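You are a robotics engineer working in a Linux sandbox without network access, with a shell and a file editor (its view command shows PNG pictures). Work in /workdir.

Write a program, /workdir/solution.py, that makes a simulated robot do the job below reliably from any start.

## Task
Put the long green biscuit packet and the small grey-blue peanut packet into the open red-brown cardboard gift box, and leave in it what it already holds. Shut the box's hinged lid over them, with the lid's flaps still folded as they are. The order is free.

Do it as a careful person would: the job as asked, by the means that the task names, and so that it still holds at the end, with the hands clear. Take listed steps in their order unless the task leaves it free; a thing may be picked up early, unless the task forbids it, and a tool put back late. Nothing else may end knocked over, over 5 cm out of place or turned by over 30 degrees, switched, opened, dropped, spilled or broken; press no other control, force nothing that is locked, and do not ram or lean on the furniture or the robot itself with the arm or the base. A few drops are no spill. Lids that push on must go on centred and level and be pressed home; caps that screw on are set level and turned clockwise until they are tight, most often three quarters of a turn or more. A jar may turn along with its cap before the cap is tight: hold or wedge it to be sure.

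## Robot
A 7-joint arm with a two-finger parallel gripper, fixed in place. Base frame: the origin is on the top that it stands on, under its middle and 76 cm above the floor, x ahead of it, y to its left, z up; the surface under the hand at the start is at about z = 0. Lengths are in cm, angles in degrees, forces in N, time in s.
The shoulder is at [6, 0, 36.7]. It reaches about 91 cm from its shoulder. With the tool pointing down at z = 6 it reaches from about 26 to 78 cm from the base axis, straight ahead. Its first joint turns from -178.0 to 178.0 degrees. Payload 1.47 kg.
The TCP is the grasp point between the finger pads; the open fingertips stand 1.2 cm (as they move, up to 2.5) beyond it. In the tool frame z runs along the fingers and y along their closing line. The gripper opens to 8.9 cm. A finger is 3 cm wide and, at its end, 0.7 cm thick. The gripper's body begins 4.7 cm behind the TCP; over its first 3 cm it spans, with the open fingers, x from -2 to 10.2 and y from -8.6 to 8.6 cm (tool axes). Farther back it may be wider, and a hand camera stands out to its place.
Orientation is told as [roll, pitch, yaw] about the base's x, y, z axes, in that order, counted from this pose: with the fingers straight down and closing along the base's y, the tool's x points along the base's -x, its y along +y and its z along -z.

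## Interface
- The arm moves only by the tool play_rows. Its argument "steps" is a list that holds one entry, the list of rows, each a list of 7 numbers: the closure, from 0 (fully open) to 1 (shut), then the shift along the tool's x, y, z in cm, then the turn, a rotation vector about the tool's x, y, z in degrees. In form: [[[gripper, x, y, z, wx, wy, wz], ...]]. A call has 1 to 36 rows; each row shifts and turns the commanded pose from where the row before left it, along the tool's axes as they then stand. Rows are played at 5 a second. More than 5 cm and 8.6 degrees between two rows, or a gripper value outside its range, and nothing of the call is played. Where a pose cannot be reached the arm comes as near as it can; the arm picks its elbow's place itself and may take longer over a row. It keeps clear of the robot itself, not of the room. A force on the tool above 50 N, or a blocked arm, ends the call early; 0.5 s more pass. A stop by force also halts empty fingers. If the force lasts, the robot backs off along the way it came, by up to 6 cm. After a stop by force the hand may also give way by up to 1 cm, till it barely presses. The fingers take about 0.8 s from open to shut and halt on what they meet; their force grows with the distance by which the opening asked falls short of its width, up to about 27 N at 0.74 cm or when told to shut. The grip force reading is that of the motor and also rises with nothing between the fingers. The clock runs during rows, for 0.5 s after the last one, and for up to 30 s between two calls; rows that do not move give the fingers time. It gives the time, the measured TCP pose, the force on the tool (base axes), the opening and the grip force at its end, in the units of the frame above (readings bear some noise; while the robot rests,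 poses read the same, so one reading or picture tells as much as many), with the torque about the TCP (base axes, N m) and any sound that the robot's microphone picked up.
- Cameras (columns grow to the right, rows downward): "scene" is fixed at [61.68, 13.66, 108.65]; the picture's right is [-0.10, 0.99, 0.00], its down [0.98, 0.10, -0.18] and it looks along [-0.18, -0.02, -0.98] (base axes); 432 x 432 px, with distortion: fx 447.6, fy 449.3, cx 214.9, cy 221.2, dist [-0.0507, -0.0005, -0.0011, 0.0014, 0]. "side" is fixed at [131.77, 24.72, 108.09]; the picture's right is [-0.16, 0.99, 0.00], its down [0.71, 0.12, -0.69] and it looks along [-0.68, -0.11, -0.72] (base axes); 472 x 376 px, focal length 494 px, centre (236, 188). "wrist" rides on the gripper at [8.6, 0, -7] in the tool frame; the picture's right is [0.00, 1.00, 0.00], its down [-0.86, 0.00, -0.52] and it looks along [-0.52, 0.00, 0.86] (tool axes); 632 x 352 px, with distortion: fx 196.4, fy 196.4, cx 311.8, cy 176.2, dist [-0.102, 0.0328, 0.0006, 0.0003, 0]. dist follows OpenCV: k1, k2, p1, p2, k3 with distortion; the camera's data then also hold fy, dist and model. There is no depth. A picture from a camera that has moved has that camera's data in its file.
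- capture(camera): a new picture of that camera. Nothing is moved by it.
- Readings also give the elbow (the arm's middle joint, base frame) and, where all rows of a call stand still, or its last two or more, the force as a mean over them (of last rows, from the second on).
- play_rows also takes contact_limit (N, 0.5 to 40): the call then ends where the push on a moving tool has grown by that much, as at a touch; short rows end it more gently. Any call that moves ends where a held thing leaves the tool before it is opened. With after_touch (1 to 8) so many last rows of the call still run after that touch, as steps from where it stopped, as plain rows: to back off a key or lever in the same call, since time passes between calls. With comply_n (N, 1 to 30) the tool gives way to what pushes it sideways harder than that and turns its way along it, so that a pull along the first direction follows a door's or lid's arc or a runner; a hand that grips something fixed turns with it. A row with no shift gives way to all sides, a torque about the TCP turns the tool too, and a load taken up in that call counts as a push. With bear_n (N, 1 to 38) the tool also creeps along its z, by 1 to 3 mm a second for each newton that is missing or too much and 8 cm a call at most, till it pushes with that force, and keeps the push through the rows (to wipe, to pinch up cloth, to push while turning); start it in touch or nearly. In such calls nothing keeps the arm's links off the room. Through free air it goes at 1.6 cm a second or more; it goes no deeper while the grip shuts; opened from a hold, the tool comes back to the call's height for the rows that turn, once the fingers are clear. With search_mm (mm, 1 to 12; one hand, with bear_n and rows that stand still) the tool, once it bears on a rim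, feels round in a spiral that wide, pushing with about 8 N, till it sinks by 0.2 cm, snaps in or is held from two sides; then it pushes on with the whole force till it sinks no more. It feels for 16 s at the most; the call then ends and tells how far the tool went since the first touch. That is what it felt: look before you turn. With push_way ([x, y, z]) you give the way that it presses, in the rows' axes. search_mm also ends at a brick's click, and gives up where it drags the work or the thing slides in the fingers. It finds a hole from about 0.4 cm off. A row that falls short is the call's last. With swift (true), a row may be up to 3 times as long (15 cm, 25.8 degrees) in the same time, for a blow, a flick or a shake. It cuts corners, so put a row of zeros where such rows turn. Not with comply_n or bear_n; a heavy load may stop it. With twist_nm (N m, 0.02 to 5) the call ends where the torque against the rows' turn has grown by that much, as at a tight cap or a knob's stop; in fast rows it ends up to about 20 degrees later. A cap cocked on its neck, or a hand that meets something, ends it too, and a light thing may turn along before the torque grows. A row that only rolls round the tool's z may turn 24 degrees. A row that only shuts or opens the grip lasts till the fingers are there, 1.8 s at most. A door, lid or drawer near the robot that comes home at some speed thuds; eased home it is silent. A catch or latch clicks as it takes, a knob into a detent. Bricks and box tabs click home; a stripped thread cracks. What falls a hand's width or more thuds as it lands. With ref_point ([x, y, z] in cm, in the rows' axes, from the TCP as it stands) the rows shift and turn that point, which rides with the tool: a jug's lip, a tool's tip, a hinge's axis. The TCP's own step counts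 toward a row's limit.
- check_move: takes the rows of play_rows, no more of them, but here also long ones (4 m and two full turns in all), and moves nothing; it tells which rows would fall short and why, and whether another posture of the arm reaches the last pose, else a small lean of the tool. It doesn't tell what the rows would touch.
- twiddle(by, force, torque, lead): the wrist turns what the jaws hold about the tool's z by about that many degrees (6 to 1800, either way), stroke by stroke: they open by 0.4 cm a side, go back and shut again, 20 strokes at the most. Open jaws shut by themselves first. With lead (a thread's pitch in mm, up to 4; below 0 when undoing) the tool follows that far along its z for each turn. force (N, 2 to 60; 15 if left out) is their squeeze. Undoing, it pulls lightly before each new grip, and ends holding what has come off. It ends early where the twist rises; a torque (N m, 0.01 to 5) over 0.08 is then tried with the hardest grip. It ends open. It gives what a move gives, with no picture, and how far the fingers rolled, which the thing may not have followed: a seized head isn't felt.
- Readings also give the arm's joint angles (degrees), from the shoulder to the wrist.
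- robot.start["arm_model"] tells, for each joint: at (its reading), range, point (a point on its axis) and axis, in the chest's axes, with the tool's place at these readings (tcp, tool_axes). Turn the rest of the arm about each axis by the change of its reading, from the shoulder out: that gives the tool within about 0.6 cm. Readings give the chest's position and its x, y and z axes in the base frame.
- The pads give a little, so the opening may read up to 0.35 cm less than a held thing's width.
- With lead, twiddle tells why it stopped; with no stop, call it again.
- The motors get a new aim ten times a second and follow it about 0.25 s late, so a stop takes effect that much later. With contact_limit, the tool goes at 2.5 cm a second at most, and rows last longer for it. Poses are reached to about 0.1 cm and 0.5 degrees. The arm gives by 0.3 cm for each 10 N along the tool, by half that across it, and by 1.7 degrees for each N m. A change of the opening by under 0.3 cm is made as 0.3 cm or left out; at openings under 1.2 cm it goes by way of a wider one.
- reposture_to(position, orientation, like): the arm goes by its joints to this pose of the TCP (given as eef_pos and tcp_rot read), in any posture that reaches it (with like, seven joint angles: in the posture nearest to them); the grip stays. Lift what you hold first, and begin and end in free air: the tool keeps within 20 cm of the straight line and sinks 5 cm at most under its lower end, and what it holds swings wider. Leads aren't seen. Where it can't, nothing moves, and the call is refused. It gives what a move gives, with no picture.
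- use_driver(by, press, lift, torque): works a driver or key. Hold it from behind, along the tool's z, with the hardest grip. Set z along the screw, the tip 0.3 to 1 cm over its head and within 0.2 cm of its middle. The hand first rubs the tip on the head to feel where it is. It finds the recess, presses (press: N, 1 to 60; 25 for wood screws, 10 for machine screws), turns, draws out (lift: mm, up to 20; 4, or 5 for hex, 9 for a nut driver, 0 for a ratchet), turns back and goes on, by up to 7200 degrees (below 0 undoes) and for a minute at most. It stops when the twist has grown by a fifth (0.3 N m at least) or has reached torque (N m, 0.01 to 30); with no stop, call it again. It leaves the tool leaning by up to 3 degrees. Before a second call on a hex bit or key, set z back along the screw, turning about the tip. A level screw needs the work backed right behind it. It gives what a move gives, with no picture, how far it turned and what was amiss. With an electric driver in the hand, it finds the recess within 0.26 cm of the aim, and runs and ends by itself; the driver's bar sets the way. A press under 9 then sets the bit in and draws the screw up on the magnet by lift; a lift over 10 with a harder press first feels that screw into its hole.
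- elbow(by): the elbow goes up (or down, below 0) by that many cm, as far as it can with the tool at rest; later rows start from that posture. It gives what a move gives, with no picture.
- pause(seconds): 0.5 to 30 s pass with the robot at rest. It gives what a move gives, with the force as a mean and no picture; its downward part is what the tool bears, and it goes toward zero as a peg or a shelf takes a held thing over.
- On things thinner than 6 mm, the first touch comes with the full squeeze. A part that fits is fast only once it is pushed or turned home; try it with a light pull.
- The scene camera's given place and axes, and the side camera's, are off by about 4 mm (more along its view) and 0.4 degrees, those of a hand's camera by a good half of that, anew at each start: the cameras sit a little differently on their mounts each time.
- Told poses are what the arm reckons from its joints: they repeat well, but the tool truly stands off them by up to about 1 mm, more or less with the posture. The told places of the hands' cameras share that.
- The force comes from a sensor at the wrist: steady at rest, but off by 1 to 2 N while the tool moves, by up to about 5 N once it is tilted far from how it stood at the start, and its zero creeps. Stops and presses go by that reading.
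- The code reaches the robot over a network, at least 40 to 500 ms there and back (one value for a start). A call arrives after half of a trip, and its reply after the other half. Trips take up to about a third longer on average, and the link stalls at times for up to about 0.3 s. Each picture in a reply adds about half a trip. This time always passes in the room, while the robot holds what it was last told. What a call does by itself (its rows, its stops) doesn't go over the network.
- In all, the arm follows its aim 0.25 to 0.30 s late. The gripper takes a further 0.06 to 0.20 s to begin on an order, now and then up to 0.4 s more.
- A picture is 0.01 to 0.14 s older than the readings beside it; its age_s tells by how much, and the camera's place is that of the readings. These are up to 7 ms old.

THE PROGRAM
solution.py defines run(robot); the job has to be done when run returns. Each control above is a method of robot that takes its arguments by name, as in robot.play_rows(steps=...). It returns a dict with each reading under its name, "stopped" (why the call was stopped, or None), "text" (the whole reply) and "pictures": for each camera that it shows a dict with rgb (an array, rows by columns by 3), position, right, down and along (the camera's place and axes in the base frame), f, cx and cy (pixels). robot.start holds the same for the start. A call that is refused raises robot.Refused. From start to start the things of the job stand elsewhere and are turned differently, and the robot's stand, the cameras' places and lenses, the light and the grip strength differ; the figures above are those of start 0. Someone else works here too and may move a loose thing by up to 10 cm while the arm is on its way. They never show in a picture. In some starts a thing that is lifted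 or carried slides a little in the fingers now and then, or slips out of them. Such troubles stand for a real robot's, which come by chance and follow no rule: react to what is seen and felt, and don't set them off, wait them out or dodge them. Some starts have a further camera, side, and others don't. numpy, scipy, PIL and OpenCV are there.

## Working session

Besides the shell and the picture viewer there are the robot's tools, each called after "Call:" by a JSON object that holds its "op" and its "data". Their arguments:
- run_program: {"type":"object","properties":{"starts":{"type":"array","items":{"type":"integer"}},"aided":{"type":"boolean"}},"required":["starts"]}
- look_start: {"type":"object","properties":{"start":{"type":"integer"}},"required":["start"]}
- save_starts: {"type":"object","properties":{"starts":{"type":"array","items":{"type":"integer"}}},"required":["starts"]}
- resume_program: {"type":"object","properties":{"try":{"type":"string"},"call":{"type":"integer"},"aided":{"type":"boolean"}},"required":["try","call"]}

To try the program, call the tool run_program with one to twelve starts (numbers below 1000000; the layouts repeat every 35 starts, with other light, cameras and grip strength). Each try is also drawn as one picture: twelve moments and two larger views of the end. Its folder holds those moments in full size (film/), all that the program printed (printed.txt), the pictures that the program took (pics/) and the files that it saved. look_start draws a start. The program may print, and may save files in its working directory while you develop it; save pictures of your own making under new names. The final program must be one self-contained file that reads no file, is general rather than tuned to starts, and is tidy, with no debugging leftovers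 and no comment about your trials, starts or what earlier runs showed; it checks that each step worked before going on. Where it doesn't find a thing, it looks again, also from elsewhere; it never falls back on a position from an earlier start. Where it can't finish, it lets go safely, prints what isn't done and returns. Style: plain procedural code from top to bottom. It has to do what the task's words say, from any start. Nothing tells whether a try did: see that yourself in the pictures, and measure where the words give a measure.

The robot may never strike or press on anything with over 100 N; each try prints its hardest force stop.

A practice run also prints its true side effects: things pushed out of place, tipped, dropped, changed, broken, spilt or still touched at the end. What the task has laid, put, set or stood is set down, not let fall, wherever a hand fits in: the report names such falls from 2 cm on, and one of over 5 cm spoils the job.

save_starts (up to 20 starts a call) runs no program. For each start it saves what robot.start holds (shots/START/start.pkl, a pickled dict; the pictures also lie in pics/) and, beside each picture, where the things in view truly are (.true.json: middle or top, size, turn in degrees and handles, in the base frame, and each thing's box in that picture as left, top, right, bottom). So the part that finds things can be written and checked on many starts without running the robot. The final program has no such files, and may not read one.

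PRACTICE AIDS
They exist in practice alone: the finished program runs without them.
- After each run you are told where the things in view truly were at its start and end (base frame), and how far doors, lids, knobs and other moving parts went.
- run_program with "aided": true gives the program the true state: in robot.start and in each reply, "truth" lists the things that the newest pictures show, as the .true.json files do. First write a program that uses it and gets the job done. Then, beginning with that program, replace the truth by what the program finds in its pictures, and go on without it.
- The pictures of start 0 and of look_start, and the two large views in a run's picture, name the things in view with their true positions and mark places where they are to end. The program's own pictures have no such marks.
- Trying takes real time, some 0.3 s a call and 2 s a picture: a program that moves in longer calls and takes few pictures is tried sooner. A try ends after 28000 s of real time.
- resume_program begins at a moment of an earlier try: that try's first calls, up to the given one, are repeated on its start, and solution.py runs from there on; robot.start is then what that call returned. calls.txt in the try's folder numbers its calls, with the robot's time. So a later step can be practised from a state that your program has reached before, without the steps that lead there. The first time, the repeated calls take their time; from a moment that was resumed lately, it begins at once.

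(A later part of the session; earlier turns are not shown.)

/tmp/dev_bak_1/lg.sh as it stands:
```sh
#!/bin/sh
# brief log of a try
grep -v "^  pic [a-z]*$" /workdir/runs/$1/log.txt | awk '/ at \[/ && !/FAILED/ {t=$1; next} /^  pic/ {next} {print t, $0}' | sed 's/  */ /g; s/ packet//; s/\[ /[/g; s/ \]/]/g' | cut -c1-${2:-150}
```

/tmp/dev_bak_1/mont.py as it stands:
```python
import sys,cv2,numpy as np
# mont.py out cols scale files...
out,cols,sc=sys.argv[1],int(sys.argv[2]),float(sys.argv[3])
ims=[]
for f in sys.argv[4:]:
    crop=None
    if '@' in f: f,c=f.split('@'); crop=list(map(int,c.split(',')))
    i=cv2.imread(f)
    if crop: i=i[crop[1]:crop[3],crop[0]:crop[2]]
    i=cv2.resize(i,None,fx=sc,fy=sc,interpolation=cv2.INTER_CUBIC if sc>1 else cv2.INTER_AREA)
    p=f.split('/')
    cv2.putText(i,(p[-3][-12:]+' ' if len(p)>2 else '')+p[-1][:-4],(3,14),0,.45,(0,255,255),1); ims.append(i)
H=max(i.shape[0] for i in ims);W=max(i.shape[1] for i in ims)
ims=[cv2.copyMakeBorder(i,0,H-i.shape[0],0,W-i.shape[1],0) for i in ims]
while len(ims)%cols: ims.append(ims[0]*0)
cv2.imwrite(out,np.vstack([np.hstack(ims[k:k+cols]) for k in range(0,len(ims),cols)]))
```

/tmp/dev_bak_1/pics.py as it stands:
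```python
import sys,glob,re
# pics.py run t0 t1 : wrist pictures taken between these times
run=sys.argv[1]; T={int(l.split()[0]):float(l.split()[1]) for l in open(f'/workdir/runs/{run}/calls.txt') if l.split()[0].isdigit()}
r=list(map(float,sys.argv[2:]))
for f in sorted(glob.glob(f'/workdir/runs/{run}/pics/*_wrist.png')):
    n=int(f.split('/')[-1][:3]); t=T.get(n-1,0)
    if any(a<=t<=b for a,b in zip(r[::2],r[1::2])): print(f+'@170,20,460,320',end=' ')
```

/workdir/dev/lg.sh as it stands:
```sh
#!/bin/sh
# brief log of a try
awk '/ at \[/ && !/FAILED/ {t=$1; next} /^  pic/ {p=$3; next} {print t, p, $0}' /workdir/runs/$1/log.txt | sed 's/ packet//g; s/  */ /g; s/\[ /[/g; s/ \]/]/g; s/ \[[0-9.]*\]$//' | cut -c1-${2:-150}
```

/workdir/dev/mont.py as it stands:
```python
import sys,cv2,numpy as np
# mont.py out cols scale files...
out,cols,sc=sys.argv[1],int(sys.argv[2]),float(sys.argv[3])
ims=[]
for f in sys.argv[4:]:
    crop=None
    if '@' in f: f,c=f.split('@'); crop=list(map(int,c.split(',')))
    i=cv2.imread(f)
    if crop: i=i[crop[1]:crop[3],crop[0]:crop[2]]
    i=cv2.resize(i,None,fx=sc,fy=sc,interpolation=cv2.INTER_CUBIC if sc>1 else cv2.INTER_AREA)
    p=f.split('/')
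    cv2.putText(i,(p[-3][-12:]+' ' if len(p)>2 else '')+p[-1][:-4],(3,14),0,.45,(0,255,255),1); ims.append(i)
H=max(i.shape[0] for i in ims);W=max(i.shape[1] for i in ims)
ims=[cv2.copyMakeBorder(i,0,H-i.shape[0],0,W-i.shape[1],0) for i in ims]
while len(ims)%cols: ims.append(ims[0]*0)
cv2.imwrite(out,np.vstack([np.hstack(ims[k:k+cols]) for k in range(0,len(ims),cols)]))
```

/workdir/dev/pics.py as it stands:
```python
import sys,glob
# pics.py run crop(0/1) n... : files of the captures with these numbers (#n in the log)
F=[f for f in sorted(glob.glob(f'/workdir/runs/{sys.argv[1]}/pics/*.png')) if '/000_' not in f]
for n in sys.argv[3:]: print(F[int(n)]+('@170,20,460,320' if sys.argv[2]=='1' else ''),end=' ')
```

View /workdir/runs/019_start148/film.png

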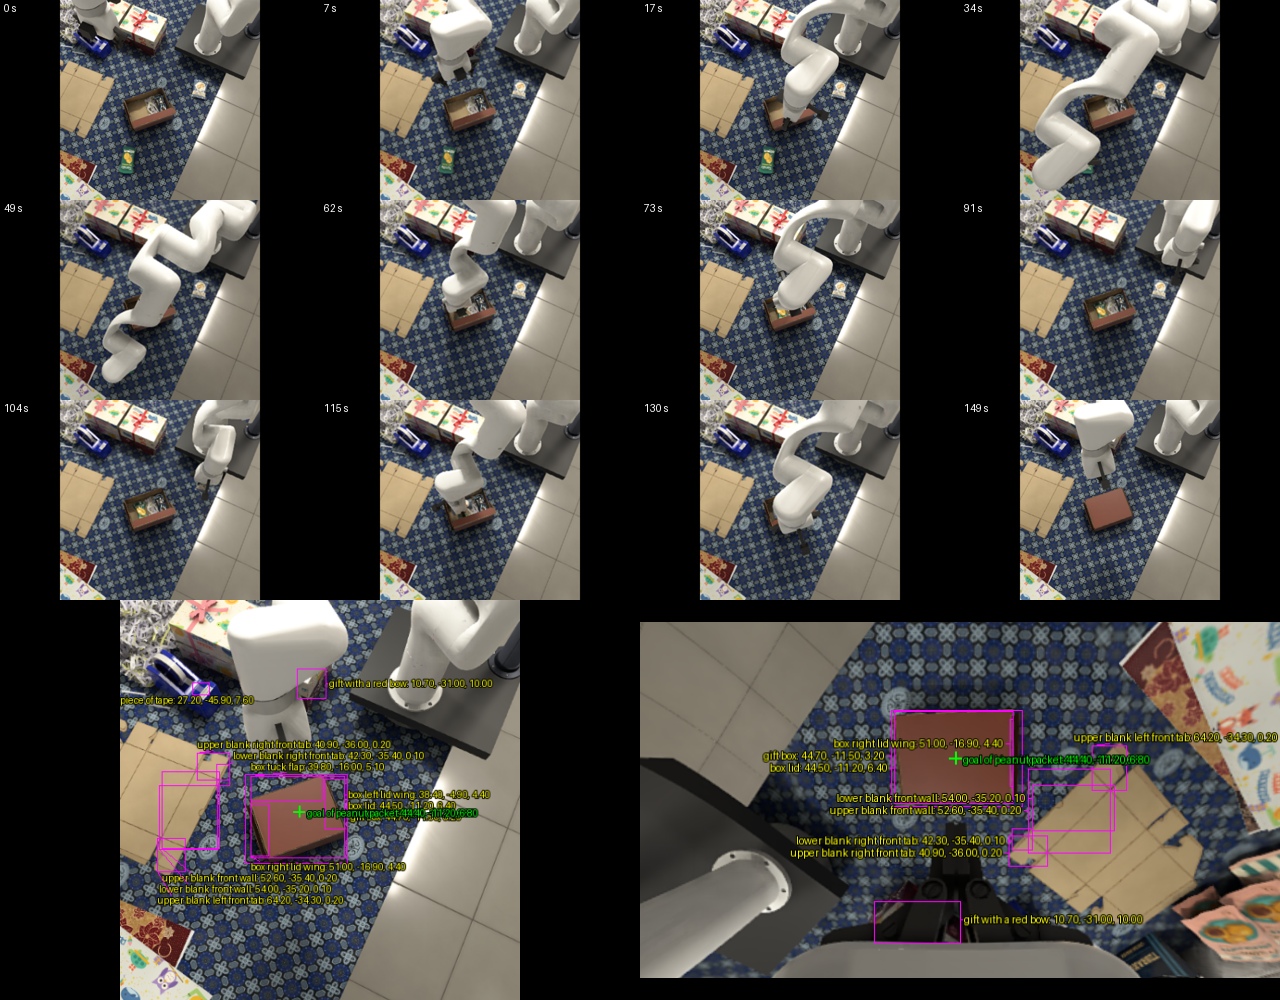

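```bash
cd /workdir/dev && sed -n '/^ *134.4 at/,/^ *260/p' ../runs/019_start143/log.txt | grep -v "pic \|find_packets\|right_col\|fit_packet" | cut -c1-190 | head -50
```

```text
    134.4 at [26.9, -17.92, 28.05] [19.5, -13.9, 84.7] gap 0.0 F [-0.6, 0.0, 0.0] J [-37, -14, -3, 138, -1, 80, 53] 
in_reach () -> True [0.0]
in_reach () -> True [0.0]
    139.6 at [25.95, -18.15, 28.06] [-0.3, 4.0, 138.3] gap 0.0 F [-0.2, -0.2, -0.1] J [-26, -45, -16, 161, -13, 59, 10] 
    141.0 at [22.57, -21.93, 28.05] [-0.3, 4.0, 138.2] gap 0.0 F [0.0, 0.3, -0.3] J [-30, -44, -23, 160, -17, 59, 3] 
plan_transfer (peanut packet [ 25.55 -17.1  152.     1.3 ]) -> ([182.21  17.07  -0.83   0.35   1.4   -0.96   3.76   4.93  34.25  -1.93] 3.00) [10.0]
    155.7 at [24.6, -19.43, 27.99] [-0.8, 17.1, -115.9] gap 0.0 F [-1.2, -0.3, 0.3] J [-61, -30, 3, 152, 16, 69, -130] 
    157.7 at [25.38, -17.54, 8.02] [-0.9, 17.2, -115.7] gap 8.32 F [-1.1, -0.1, 0.4] J [-51, 6, 3, 162, 39, 25, -149] 
lies_at (peanut packet [ 25.55 -17.1  152.     1.3 ]) -> True [0.2]
    159.5 at [25.67, -16.82, 4.65] [-0.8, 17.2, -115.7] gap 8.32 F [-1.5, -0.2, 0.6] J [-55, 15, 11, 160, 49, 18, -157] 
    161.9 at [25.69, -16.8, 2.1] [-0.8, 17.2, -115.7] gap 8.32 F [-0.9, -0.1, 0.2] J [-58, 23, 14, 157, 56, 13, -164] 
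    165.3 at [25.56, -17.04, 3.04] [-0.9, 17.2, -115.8] gap 3.4 F [-1.0, -0.2, 1.4] J [-56, 20, 12, 158, 52, 15, -161] 
    167.6 at [25.2, -17.86, 11.28] [-0.9, 17.1, -115.8] gap 3.36 F [-0.9, 0.1, 0.1] J [-54, -3, 4, 163, 30, 32, -142] 
held [-0.78 -0.04  0.9 ] swing 0.0 q 0.80
    168.9 at [25.41, -17.53, 8.05] [-0.9, 17.2, -115.8] gap 3.36 F [-0.9, -0.1, 0.5] J [-52, 6, 5, 162, 38, 25, -148] 
    172.0 at [25.53, -16.99, 3.04] [-0.9, 17.2, -115.8] gap 3.36 F [-0.9, 0.1, 2.7] J [-55, 20, 11, 158, 54, 15, -162] 
    173.4 at [25.51, -16.99, 2.96] [-0.9, 17.2, -115.8] gap 7.15 F [-1.0, 0.1, 0.4] J [-55, 20, 12, 158, 54, 15, -162] 
    175.8 at [24.46, -19.38, 27.92] [-0.8, 17.1, -115.8] gap 7.15 F [-0.8, -0.4, 0.1] J [-58, -30, 0, 152, 15, 68, -129] 
in_reach () -> True [0.0]
in_reach () -> True [0.0]
    182.2 at [25.27, -18.19, 27.93] [0.1, 3.5, 136.6] gap 7.15 F [-0.1, 0.0, 0.1] J [-86, -55, 39, 160, 34, 68, -30] 
    183.7 at [21.9, -21.81, 27.98] [0.0, 3.5, 136.7] gap 7.15 F [0.3, 0.0, -0.2] J [-92, -50, 34, 160, 30, 65, -37] 
plan_transfer (peanut packet [ 25.35 -17.15 152.     1.3 ]) -> ([180.32 -10.08  -0.71   0.15   0.97  -1.05   3.86 180.09 -31.03   3.04] 3.03) [13.2]
in_reach () -> True [0.0]
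in_reach () -> True [0.0]
    202.0 at [25.67, -16.56, 27.92] [-0.7, -10.1, -117.6] gap 7.15 F [0.3, -0.1, -0.6] J [-74, -54, 40, 160, 24, 66, -120] 
    203.4 at [25.46, -16.82, 16.49] [-0.8, -10.1, -117.6] gap 8.27 F [0.5, 0.4, -0.2] J [-78, -35, 56, 170, 32, 37, -117] FAILED [ 25.42 -17.08   7.93] None
    207.2 at [25.69, -16.58, 28.0] [-0.6, -10.0, -117.6] gap 8.27 F [0.3, -0.1, -0.3] J [-28, -43, -3, 161, -14, 63, -87] 
in_reach () -> True [0.0]
in_reach () -> True [0.0]
    213.2 at [25.34, -18.2, 28.01] [0.4, 3.4, 136.6] gap 8.27 F [0.5, 0.0, -0.4] J [-55, -44, 11, 162, 9, 59, -7] 
    214.6 at [21.88, -21.83, 28.01] [0.3, 3.3, 136.7] gap 8.27 F [0.7, 0.0, -0.5] J [-59, -42, 5, 161, 4, 58, -14] 
plan_transfer (peanut packet [ 25.35 -17.   152.     1.3 ]) -> ([ -1.34 -10.03   0.35   0.26   0.91  -1.03   3.78 181.53 -30.86   2.85] 2.99) [12.0]
    230.4 at [24.87, -17.99, 28.0] [0.3, -9.8, 60.8] gap 8.27 F [-0.5, -0.2, -0.1] J [-51, -37, 0, 157, 10, 65, 64] 
    232.4 at [25.34, -17.17, 7.94] [0.4, -9.8, 60.7] gap 8.27 F [-0.4, -0.6, 0.0] J [-40, 4, -1, 166, 38, 16, 42] 
lies_at (peanut packet [ 25.35 -17.   152.     1.3 ]) -> True [0.3]
    234.2 at [25.47, -16.83, 4.41] [0.3, -9.8, 60.7] gap 8.27 F [-0.4, 0.0, 0.5] J [-44, 15, 8, 162, 58, 9, 25] 
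    236.6 at [25.45, -16.78, 1.93] [0.3, -9.8, 60.7] gap 8.27 F [-0.3, 0.0, 0.2] J [-50, 23, 15, 158, 70, 4, 12] 
    245.1 at [25.38, -16.91, 2.94] [0.6, -10.1, 60.7] gap 3.32 F [-0.2, -0.3, 0.8] J [-47, 20, 11, 159, 64, 7, 18] 
    247.3 at [25.22, -17.3, 11.22] [0.3, -9.9, 60.7] gap 3.32 F [-0.4, -0.2, 0.0] J [-40, -6, -5, 168, 23, 23, 53] 
held [-0.42  0.08  0.97] swing 0.9 q 0.90
    249.6 at [24.87, -17.96, 27.97] [0.3, -9.9, 60.7] gap 3.28 F [-0.7, -0.2, -0.2] J [-48, -38, -3, 157, 8, 64, 66] 
plan_place (peanut packet <15>) -> ([  1.97   0.48   3.6  -94.1   -5.71 -27.74] 2.55) [3.8]
in_reach () -> True [0.0]
    257.7 at [38.62, -71.54, 27.91] [-27.7, -5.5, 54.0] gap 3.28 F [0.8, 0.3, 0.7] J [-67, 59, -8, 43, 30, 60, 46] 
held [ 0.04 -0.08  0.16] swing 0.2 q 0.95
fit_box 1 ([ 37.96 -71.45 327.25 100.  ] 0.41) before 48/58 after 49
box_moved () -> False [0.2]
    260.8 at [38.66, -71.54, 10.05] [-27.8, -5.5, 54.0] gap 3.28 F [0.8, 0.4, 0.6] J [-68, 73, -4, 47, 34, 44, 38] 
```

```bash
cd /workdir/dev && cat > t18.py <<'E'
# slides in the fingers per pick
import re,glob,sys
for f in sorted(glob.glob('/workdir/runs/*/log.txt')):
    if f.split('/')[3][:3]<sys.argv[1]: continue
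    drag={}; cur=None; out=[]
    for l in open(f):
        if l.startswith('plan_transfer'):
            nm=l[15:19]; v=re.findall(r'\[(.*?)\]',l)[1].split(); cur=[nm,drag.get(nm,0),float(v[1]),float(v[2]),[]]; out.append(cur)
        a=re.match(r'\s+([\d.]+) at \[.*?, .*?, (.*?)\] (\[.*?\]) gap ([\d.]+)',l)
        if a and float(a[2])<4.6 and float(a[4])<.5: drag[nm]=drag.get(nm,0)+1
        if l.startswith('held'): x=[float(t) for t in re.findall(r'\[(.*?)\]',l)[0].split()]; cur[4].append('(%.1f %.1f q%s)'%(x[0],x[2],l.split()[-1]))
    for o in out:
        if o[4] and (o[1] or len(sys.argv)>2): print(f.split('/')[3],o[0],'drags',o[1],'pitch %.0f roll %.0f'%tuple(o[2:4]),*o[4])
E
python3 t18.py 015; echo; python3 t18.py 019 all | grep "drags 0" | cut -c1-110
```

```text
015_start112 bisc drags 1 pitch -12 roll 3 (-0.0 0.2 q0.98) (-0.6 0.7 q0.83) (0.1 -0.1 q0.95) (-0.0 0.0 q0.98)
015_start122 bisc drags 1 pitch 1 roll -0 (0.1 0.1 q0.98) (-0.0 -0.0 q0.88) (0.0 -0.0 q0.98)
015_start124 pean drags 1 pitch -6 roll -0 (0.1 -0.1 q0.95) (-0.1 0.2 q0.85) (0.0 -0.1 q0.97)
015_start125 pean drags 1 pitch 3 roll 0 (-0.3 0.4 q0.92) (0.1 0.4 q0.85) (0.0 -0.1 q0.96)
015_start128 bisc drags 1 pitch -7 roll -0 (0.1 -0.0 q0.96) (0.0 0.1 q0.84) (-0.1 0.1 q0.95)
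015_start131 bisc drags 1 pitch -10 roll 1 (0.0 0.0 q0.99) (-0.2 0.4 q0.90) (0.0 0.1 q0.91)
015_start133 bisc drags 1 pitch -17 roll 0 (0.0 0.1 q0.96) (0.2 0.3 q0.91) (-0.1 0.0 q0.93)
015_start133 pean drags 1 pitch -16 roll 1 (-0.2 0.9 q0.91) (-0.0 0.3 q0.94) (0.1 0.0 q0.97)
015_start135 pean drags 2 pitch -7 roll -0 (0.1 -0.1 q0.97) (-0.0 0.1 q0.83) (0.1 0.1 q0.97)
018_start108 pean drags 1 pitch 15 roll 1 (-1.0 1.6 q0.78)
018_start108 pean drags 1 pitch 19 roll -1 (-0.5 0.8 q0.89) (-0.0 -0.0 q0.90) (0.1 -0.1 q0.97)
018_start126 bisc drags 4 pitch -20 roll -0 (0.1 0.1 q0.91) (0.1 0.1 q0.84) (-0.1 0.1 q0.97)
019_start143 pean drags 2 pitch 17 roll -1 (-0.8 0.9 q0.80)
019_start143 pean drags 2 pitch -10 roll 0 (-0.4 1.0 q0.90) (0.0 0.2 q0.95) (0.1 0.1 q0.97)
019_start147 bisc drags 2 pitch -11 roll 2 (-0.1 0.2 q0.98) (-0.3 0.4 q0.90) (-0.0 0.1 q0.99)
019_start149 pean drags 2 pitch -12 roll 0 (-0.0 -0.0 q0.94) (0.2 -0.1 q0.76) (-0.1 0.1 q0.93)

019_start140 bisc drags 0 pitch -11 roll 0 (0.0 0.1 q0.97) (-0.0 0.0 q0.94) (-0.1 0.0 q0.97)
019_start140 pean drags 0 pitch 1 roll 0 (-0.0 0.0 q0.99) (-0.0 0.0 q0.95) (0.0 0.0 q0.96)
019_start141 bisc drags 0 pitch -19 roll 3 (0.1 0.1 q0.96) (-0.0 -0.0 q0.86) (-0.1 0.0 q0.88)
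019_start141 pean drags 0 pitch -12 roll 0 (-0.0 -0.0 q0.98) (-0.1 0.3 q0.65) (0.2 -0.1 q0.86) (-0.0 0.1 q0.88
019_start142 bisc drags 0 pitch -8 roll 1 (-0.1 0.1 q0.98) (-0.0 0.0 q0.90) (-0.1 0.1 q0.87)
019_start142 pean drags 0 pitch -14 roll -0 (0.1 -0.0 q0.97) (-0.1 0.1 q0.93) (-0.2 0.1 q0.93)
019_start143 bisc drags 0 pitch 4 roll -1 (-0.0 0.1 q0.96) (-0.1 0.1 q0.82) (-0.0 -0.0 q0.94)
019_start144 bisc drags 0 pitch 4 roll -1 (-0.0 0.1 q0.97) (-0.2 0.0 q0.74) (0.0 0.0 q0.95)
019_start144 pean drags 0 pitch -10 roll 0 (0.1 0.0 q0.97) (-0.1 0.0 q0.84) (-0.1 0.2 q0.93)
019_start145 bisc drags 0 pitch -10 roll -1 (-0.0 0.1 q0.98) (-0.1 0.2 q0.78) (-0.0 -0.0 q0.92)
019_start145 pean drags 0 pitch -11 roll -0 (-0.0 -0.0 q0.97) (-0.4 0.4 q0.56) (0.0 -0.0 q0.90)
019_start146 bisc drags 0 pitch -13 roll -1 (-0.0 0.1 q0.97) (0.0 0.2 q0.93) (-0.1 0.1 q0.97)
019_start146 pean drags 0 pitch -8 roll 0 (-0.1 -0.0 q0.97) (-0.2 0.2 q0.90) (-0.0 -0.0 q0.94)
019_start147 pean drags 0 pitch -7 roll 0 (-0.1 0.1 q0.98) (-0.5 0.4 q0.83) (0.0 0.1 q0.87) (-0.1 -0.0 q0.96)
019_start148 bisc drags 0 pitch 10 roll 1 (-0.1 0.1 q0.99) (0.1 -0.0 q0.98) (-0.1 -0.0 q0.98)
019_start148 pean drags 0 pitch -4 roll 1 (-0.0 0.0 q0.97) (-0.1 0.1 q0.90) (-0.0 0.1 q0.89)
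019_start149 bisc drags 0 pitch -19 roll 2 (-0.1 0.2 q0.96) (-0.1 0.2 q0.73) (0.2 -0.2 q0.86)
019_start150 bisc drags 0 pitch -4 roll 5 (0.0 0.1 q0.98) (-0.6 0.5 q0.81) (-0.0 0.0 q0.97) (-0.1 0.0 q0.94)
019_start150 pean drags 0 pitch -6 roll 1 (0.0 0.1 q0.98) (0.0 0.1 q0.92) (0.0 -0.1 q0.96)
019_start151 bisc drags 0 pitch -2 roll -0 (-0.1 0.1 q0.95) (-0.1 0.1 q0.72) (-0.0 0.0 q0.96)
019_start151 pean drags 0 pitch -1 roll -0 (0.1 -0.1 q0.96) (-0.1 0.0 q0.78) (-0.1 0.1 q0.95)
```

```bash
cd /workdir/dev && for r in 019_start145 019_start141 019_start143 019_start151; do ./lg.sh $r | grep held | tr '\n' ';' | sed 's/held//g; s/swing//g'; echo; done; python3 mont.py /tmp/m.png 6 0.85 $(python3 pics.py 019_start145 1 26 27 28) $(python3 pics.py 019_start141 1 27 28 29) $(python3 pics.py 018_start108 1 32 33 40 41 42 44) $(python3 pics.py 019_start143 1 32 33 44 45 46 48)
```

```text
55.3 #14  [-0.01 -0.06 0.1]  0.1 q 0.98;65.9 #15  [-0.12 -0.1 0.16]  0.2 q 0.78;68.9 #17  [-0.01 0.01 -0.02]  -0.1 q 0.92;106.5 #27  [-0. -0.02 -0.04]  0.1 q 0.97;114.1 #28  [-0.41 -0.42 0.37]  0.4 q 0.56;117.1 #30  [0. 0.04 -0.01]  -0.1 q 0.90;
52.7 #15  [0.06 -0.02 0.06]  -0.2 q 0.96;63.4 #16  [-0.01 -0.1 -0.02]  -0.2 q 0.86;67.0 #18  [-0.07 -0.01 0.01]  0.2 q 0.88;112.7 #27  [-0.02 -0.02 -0.01]  0.2 q 0.98;124.1 #28  [-0.11 -0.49 0.32]  -1.1 q 0.65;127.8 #30  [0.19 0.03 -0.07]  -0.3 q 0.86;136.6 #31  [-0.03 -0.02 0.13]  -0.2 q 0.88;140.2 #33  [-0.09 0.1 -0.]  0.1 q 0.93;
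60.6 #15  [-0.02 -0.01 0.07]  0.1 q 0.96;71.4 #16  [-0.14 0.06 0.15]  0.3 q 0.82;74.7 #18  [-0.02 -0.01 -0.02]  0.1 q 0.94;167.6 #33  [-0.78 -0.04 0.9]  0.0 q 0.80;247.3 #46  [-0.42 0.08 0.97]  0.9 q 0.90;257.7 #47  [0.04 -0.08 0.16]  0.2 q 0.95;260.8 #49  [0.09 0.03 0.05]  -0.3 q 0.97;
64.0 #14  [-0.05 -0. 0.13]  0.2 q 0.95;76.7 #15  [-0.07 0.19 0.06]  0.0 q 0.72;81.2 #17  [-0.01 -0.05 0.04]  0.1 q 0.96;131.4 #27  [0.12 0. -0.08]  -0.1 q 0.96;142.8 #28  [-0.12 0.11 0.03]  -0.1 q 0.78;147.4 #30  [-0.06 -0.02 0.06]  -0.1 q 0.95;
```

View /tmp/m.png

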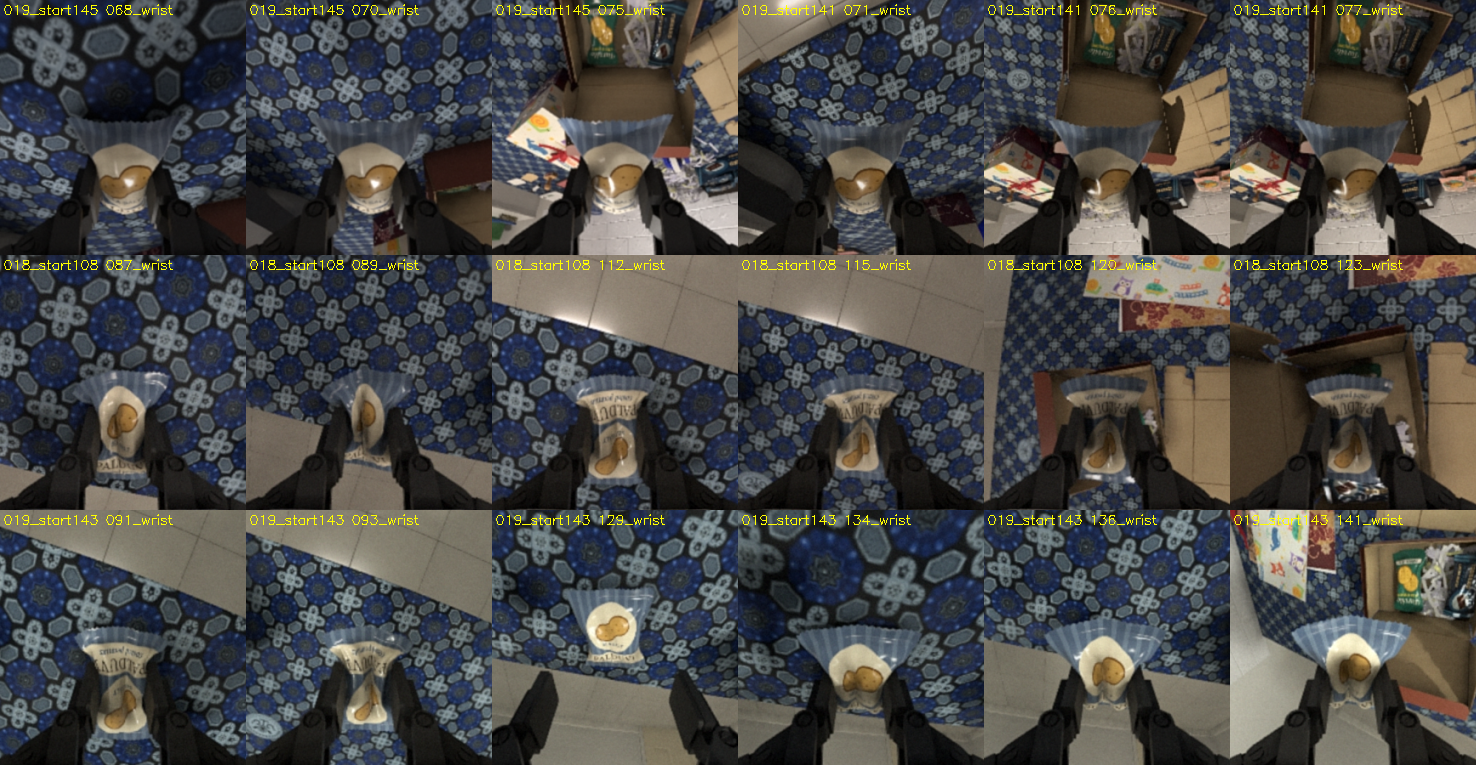

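```bash
cd /workdir/dev; wc -l p*.py debug.py; cat p1_model.py
```

```text
  275 p1_model.py
  302 p2_vision.py
  261 p3_plan.py
  427 p4_job.py
    4 pics.py
   82 debug.py
 1351 total
"""Packs a biscuit packet and a peanut packet into a gift box and shuts its lid.

Lengths are in cm and angles in degrees. A pose of the tool is (position, rotation matrix).
The box's frame has x along its length, y toward the hinge and z up; a box is (x, y, yaw, lid),
where lid is the angle by which the lid stands open.
"""
import itertools

import cv2
import numpy as np
from scipy import ndimage, optimize
from scipy.spatial.transform import Rotation

UP = np.array([0.0, 0.0, 1.0])
TOOL_DOWN = np.diag([-1.0, 1.0, -1.0])
CAMERA = np.array([8.6, 0.0, -7.0])
FULL_GAP, APPROACH, RELEASE = 8.88, 1.7, 0.6
CRUISE, STEREO_BASE, LID_CLEAR, STRAIN_LIMIT = 28.0, 5.0, 1.5, 25.0
JOINT_LOW = np.array([-165.0, -110.0, -165.0, 34.0, -165.0, -88.0, -168.0])
JOINT_HIGH = np.array([165.0, 112.0, 165.0, 171.0, 165.0, 170.0, 168.0])
# Balls that cover the arm: a joint, the way from it along its axis and along the next joint's, and the radius.
ARM_BALLS = [(2, -22, 0, 9.0), (2, -10, 0, 7.0), (3, 1, 0, 7.0), (3, -8, 0, 6.0), (3, -8, 8, 7.0), (4, -25, 0, 6.0),
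             (4, -18, 0, 5.0), (4, -13, -4, 4.5), (4, -8, -7, 4.3), (4, -3, -8, 4.3), (4, 0, -7, 4.9),
             (4, 0, -2, 4.9), (4, 0, 2, 4.9), (6, -11, 0, 5.0)]

BOX_X, BOX_Y, BOX_TOP = 9.0, 6.85, 6.3
LID_LENGTH, LID_OPEN = 13.5, 100.0
PAPER_EDGE, PAPER_TOP, WAFER_EDGE, WAFER_TOP = 0.6, 1.7, -3.9, 3.2
PACKET_FACE = 1.3
PACKET_GRID = np.array([(x, y, 0.0) for x in (-0.5, 0.0, 0.5) for y in (-0.5, -0.25, 0.0, 0.25, 0.5)])
MIDDLE, CORNERS = 7, [0, 4, 10, 14]
PLACE_HEADINGS = (-90.0, 90.0, 0.0, 180.0)
CLOTH = (4.3, -0.14, 0.2)

# size: width and length; hold: the opening that carries it without crushing it;
# redness: the most red over green (as a logarithm) that its ground shows; print: (shape, x, y, half width, half height, colour) in the packet's frame.
PACKETS = {
    "biscuit packet": dict(size=(5.6, 11.2), hold=3.2, redness=-0.2, ground=(56, 128, 96), print=[
        ("bar", 0.0, 3.3, 2.1, 0.6, (165, 200, 180)), ("bar", 0.0, 1.9, 2.1, 0.25, (150, 175, 90)),
        ("disc", -0.75, -0.2, 1.4, 1.45, (240, 195, 85)), ("disc", 0.6, -1.65, 1.4, 1.45, (240, 195, 85)),
        ("bar", 0.0, -3.7, 2.1, 0.3, (170, 175, 155))]),
    "peanut packet": dict(size=(6.6, 9.2), hold=3.4, redness=0.07, ground=(112, 128, 152), print=[
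        ("disc", 0.0, 1.05, 2.35, 2.45, (240, 228, 200)), ("bar", 0.0, -2.55, 3.1, 0.95, (210, 192, 160)),
        ("disc", -0.65, 0.7, 0.95, 0.9, (220, 172, 100)), ("disc", 0.65, 1.55, 0.95, 0.9, (220, 172, 100))]),
}


# ---------------------------------------------------------------- geometry

def turn(axes, angles):
    return Rotation.from_euler(axes, angles, degrees=True).as_matrix()


def unit(v):
    return v / np.linalg.norm(v, axis=-1, keepdims=True)


def wrap(angle, period=360.0):
    return (angle + period / 2) % period - period / 2


def bearing_of(point):
    """The direction of a point as seen from the robot's column."""
    return np.degrees(np.arctan2(point[1], point[0] - 6.0))


def ahead(bearing, distance):
    """The point of the table at that direction and distance from the robot's column."""
    return from_frame((6.0, 0.0, bearing), [distance, 0.0, 0.0])


def combos(*values):
    return np.array(list(itertools.product(*values)), float)


def tool_rotation(heading, pitch=0.0, roll=0.0):
    """The tool with its camera toward heading; pitch raises the camera's side, roll one finger."""
    angles = np.stack(np.broadcast_arrays(heading + 180.0, pitch, roll), -1)
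    return turn("ZYX", angles) @ TOOL_DOWN


def from_frame(frame, points):
    """Base coordinates of points given in an upright frame (x, y, yaw, ...)."""
    return np.asarray(points, float) @ turn("z", frame[2]).T + [frame[0], frame[1], 0.0]


def to_frame(frame, points):
    return (np.asarray(points, float) - [frame[0], frame[1], 0.0]) @ turn("z", frame[2])


def block_points(low, high, step):
    return combos(*[np.linspace(a, b, int((b - a) / step) + 2) for a, b in zip(low, high)])


def search(cost, ranges, count=300):
    """The values within the ranges that cost least, and their cost, by a narrowing random search."""
    random, (low, high) = np.random.default_rng(0), np.array(ranges, float).T
    values = random.uniform(low, high, (2 * count, len(low)))
    for spread in 0.2 * 0.72 ** np.arange(13):
        costs = cost(values)
        best = values[np.argsort(costs)[:count // 15]]
        parents, a, b = best[random.integers(len(best), size=(3, count))]
        noise = spread * (high - low) * random.normal(size=parents.shape) * (random.random(parents.shape) < 0.4)
        values = np.clip(np.vstack([best, parents + 0.5 * (a - b) + noise]), low, high)
    return best[0], costs.min()


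def distance_field(points, low, high, step):
    low = np.array(low, float)
    free = np.ones(((high - low) / step).astype(int) + 1, bool)
    cells = np.rint((points - low) / step).astype(int)
    free[tuple(cells[((cells >= 0) & (cells < free.shape)).all(1)].T)] = False
    return (ndimage.distance_transform_edt(free) * step).astype(np.float32), low, step


def distance_at(field, points):
    grid, low, step = field
    cells = ((points - low) / step).astype(np.float32)
    inside = np.clip(cells, 0, np.float32(grid.shape) - 1)
    beyond = np.einsum("...k,...k", cells - inside, cells - inside) * step ** 2
    return np.sqrt(grid[tuple(np.moveaxis((inside + 0.5).astype(np.int32), -1, 0))] ** 2 + beyond)


# ---------------------------------------------------------------- the arm and the hand

def arm_chain(start):
    model, chest = start["arm_model"], np.array(start["chest position"], float)
    return dict(at=np.array(model["at"]), point=np.array(model["point"]) + chest,
                axis=unit(np.array(model["axis"], float)), tcp=np.array(model["tcp"]) + chest,
                tool=Rotation.from_matrix(np.array(model["tool_axes"]).T).as_matrix())


def forward(arm, joints):
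    """Tool positions and rotations, joint points and joint axes for rows of joint angles."""
    rot, shift = np.tile(np.eye(3), (len(joints), 1, 1)), np.zeros((len(joints), 3))
    points, axes = [], []
    for point, axis, angle in zip(arm["point"], arm["axis"], np.radians(joints - arm["at"]).T):
        points.append(rot @ point + shift)
        axes.append(rot @ axis)
        cross, angle = np.cross(np.eye(3), axis), angle[:, None, None]
        rot = rot @ (np.eye(3) + np.sin(angle) * cross + (1 - np.cos(angle)) * (cross @ cross))
        shift = points[-1] - rot @ point
    return rot @ arm["tcp"] + shift, rot @ arm["tool"], np.stack(points, 1), np.stack(axes, 1)


def inverse(arm, positions, rotations, joints=None):
    """Elbow-up joint angles for many poses, and by how much each misses its pose."""
    if joints is None:
        wrist = positions - 24.7 * rotations[:, :, 2] - arm["point"][0]
        bearing = np.degrees(np.arctan2(wrist[:, 1], wrist[:, 0]))
        camera = np.degrees(np.arctan2(-rotations[:, 0, 1], rotations[:, 1, 1])) + 180.0
        reach = np.clip((np.hypot(wrist[:, 0], wrist[:, 1]) - 25.0) / 45.0, 0, 1)
        zero = np.zeros(len(wrist))
        joints = np.stack([bearing, 60 * reach - 5, zero, 160 - 100 * reach, zero, 25 + 35 * reach,
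                           wrap(bearing - camera)], 1)
    joints = np.clip(joints, JOINT_LOW, JOINT_HIGH)
    miss, busy = np.full(len(joints), 9.0), np.arange(len(joints))
    for _ in range(30):
        tcp, rot, points, axes = forward(arm, joints[busy])
        twist = Rotation.from_matrix(rotations[busy] @ rot.transpose(0, 2, 1)).as_rotvec()
        error = np.hstack([positions[busy] - tcp, 25.0 * twist])
        miss[busy] = np.linalg.norm(error, axis=1)
        jacobian = np.concatenate([np.cross(axes, tcp[:, None] - points), 25.0 * axes], 2)
        room = np.minimum(joints[busy] - JOINT_LOW, JOINT_HIGH - joints[busy])
        ease = np.clip(room / 15.0, 0.03, 1.0)[:, :, None] * jacobian
        pull = np.linalg.solve(jacobian.transpose(0, 2, 1) @ ease + 2.0 * np.eye(6), error[:, :, None])
        step = np.degrees(ease @ pull)[:, :, 0]
        step /= np.maximum(1.0, np.abs(step).max(1, keepdims=True) / 20.0)
        joints[busy] = np.clip(joints[busy] + step, JOINT_LOW, JOINT_HIGH)
        busy = busy[miss[busy] > 0.05]
        if not len(busy):
            break
    return joints, miss


def link_balls(arm, joints):
    """Centres and radii of balls that cover the upper arm, the elbow, the bowed forearm and the wrist."""
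    points, axes = forward(arm, joints)[2:]
    centres = [points[:, k] + along * axes[:, k] + across * axes[:, (k + 1) % 7] for k, along, across, _ in ARM_BALLS]
    return np.stack(centres, 1), np.array(ARM_BALLS)[:, 3]


def finger_swing(gap):
    return np.arcsin((gap / 2 - 0.9) / 5.5)


def fingertip(gap):
    """How far the fingertips stand beyond the TCP at an opening."""
    return 5.5 * np.cos(finger_swing(gap)) - 2.98


def hand_balls(gap):
    """Centres (tool frame) and radii of balls that cover the hand at an opening."""
    swing, tip, side = finger_swing(gap), fingertip(gap), gap / 2
    pivot = np.array([side + 2.6, tip - 6.1])
    knuckle = np.array([3.5, -9.1]) + 5.35 * np.array([np.sin(swing + 0.41), np.cos(swing + 0.41)])
    half = [(x, side + radius, tip - back, radius) for x in (-1.1, 0.0, 1.1)
            for back, radius in ((0.38, 0.38), (1.2, 0.45), (2.1, 0.55), (3.0, 0.55), (3.8, 0.6))]
    half += [(x, pivot[0] - d, pivot[1] + d, 0.68) for x in (-0.8, 0.8) for d in (0.0, 0.75, 1.5)]
    half += [(0.0, *(pivot + share * (knuckle - pivot)), 0.6) for share in (0.5, 1.0)]
    half += [(0.0, *(knuckle + share * ([3.5, -9.1] - knuckle)), 0.7) for share in (0.25, 0.5)]
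    half += [(x, y, -5.7, 1.1) for x in (-1.2, 1.2) for y in (1.2, 3.8)]
    half += [(0.0, 2.6, -7.3, 2.6), (0.0, 2.1, -10.2, 3.0), (0.0, 1.2, -13.0, 3.5), (0.0, 1.3, -16.3, 4.1)]
    balls = half + [(x, -y, z, radius) for x, y, z, radius in half]
    balls += [(9.1, 0, -7.5, 1.9), (7.0, 0, -9.2, 0.9), (5.2, 0, -10.4, 0.9), (-4.0, 0, -8.8, 2.0),
              (-4.0, 0, -10.3, 2.0), (0, 0, -20.5, 4.5), (0, 0, -25.0, 5.0)]
    balls = np.array(balls)
    return balls[:, :3], balls[:, 3]


def placed(points, positions, rotations):
    """Points of the tool frame at many poses: an array of poses by points by 3."""
    return points @ rotations.transpose(0, 2, 1) + positions[:, None]


def stand_distance(points):
    """Distance to the robot's raised base plate and to its column."""
    plate = np.maximum(np.abs(points - [0.6, 4.3, 5.0]) - [13.8, 17.4, 5.0], 0)
    column = np.hypot(np.hypot(points[..., 0] - 6.0, points[..., 1]), np.maximum(points[..., 2] - 38.0, 0)) - 7.5
    return np.minimum(np.linalg.norm(plate, axis=-1), column)


# ---------------------------------------------------------------- the box

def lid_axes(lid):
    """The direction from the hinge to the lid's free edge and the lid's outward normal."""
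    angle = np.radians(lid)
    return np.array([0.0, -np.cos(angle), np.sin(angle)]), np.array([0.0, np.sin(angle), np.cos(angle)])


def box_panels(lid):
    """The card's panels in the box's frame, as four corners each, counterclockwise from outside."""
    x, y, top = BOX_X, BOX_Y, BOX_TOP
    along, out = lid_axes(lid)

    def on_lid(corners):
        return [[a, y, top] + b * along - depth * out for a, b, depth in corners]

    wing = [(12.0, 0.0), (9.0, 4.3), (4.5, 4.6), (0.8, 0.0)]
    end = LID_LENGTH
    return np.array([
        [(-x, -y, 0), (x, -y, 0), (x, -y, top), (-x, -y, top)],
        [(x, y, 0), (-x, y, 0), (-x, y, top), (x, y, top)],
        [(-x, y, 0), (-x, -y, 0), (-x, -y, top), (-x, y, top)],
        [(x, -y, 0), (x, y, 0), (x - 0.1, y, top), (x - 0.1, -y, top)],
        [(x + 0.1, -y, 0), (x + 0.1, y, 0), (x + 0.75, y, top), (x + 0.75, -y, top)],
        on_lid([(-8.8, end, 0), (8.8, end, 0), (8.8, 0, 0), (-8.8, 0, 0)]),
        on_lid([(-8.4, end - 0.5, 2.4), (8.4, end - 0.5, 2.4), (8.8, end, 0), (-8.8, end, 0)]),
        on_lid([(8.7, b, depth) for b, depth in wing]),
        on_lid([(-8.7, b, depth) for b, depth in wing[::-1]])], float)


def panel_points(panels, step):
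    """Points spread over panels, with their outward normals scaled to the area each stands for."""
    points, areas = [], []
    for a, b, c, d in panels:
        counts = [int(np.ceil(max(np.linalg.norm(e), np.linalg.norm(f)) / step))
                  for e, f in ((b - a, c - d), (d - a, c - b))]
        u, v = combos(*[(np.arange(n) + 0.5) / n for n in counts]).T[:, :, None]
        points.append((1 - v) * (a + u * (b - a)) + v * (d + u * (c - d)))
        areas.append(np.cross((1 - v) * (b - a) + v * (c - d), (1 - u) * (d - a) + u * (c - b)) / len(u))
    return np.vstack(points), np.vstack(areas)


def hidden_by(panels, points, eye):
    """Which points have a panel between them and the eye."""
    hidden, sight = np.zeros(len(points), bool), eye - points
    for panel in panels:
        normal = np.cross(panel[2] - panel[0], panel[3] - panel[1])
        share = (panel[0] - points) @ normal / (sight @ normal + 1e-9)
        meet = points + share[:, None] * sight
        inward = np.cross(normal, np.roll(panel, -1, 0) - panel)
        hidden |= (share > 1e-3) & (share < 1) & (meet @ inward.T > (panel * inward).sum(1)).all(1)
    return hidden
```

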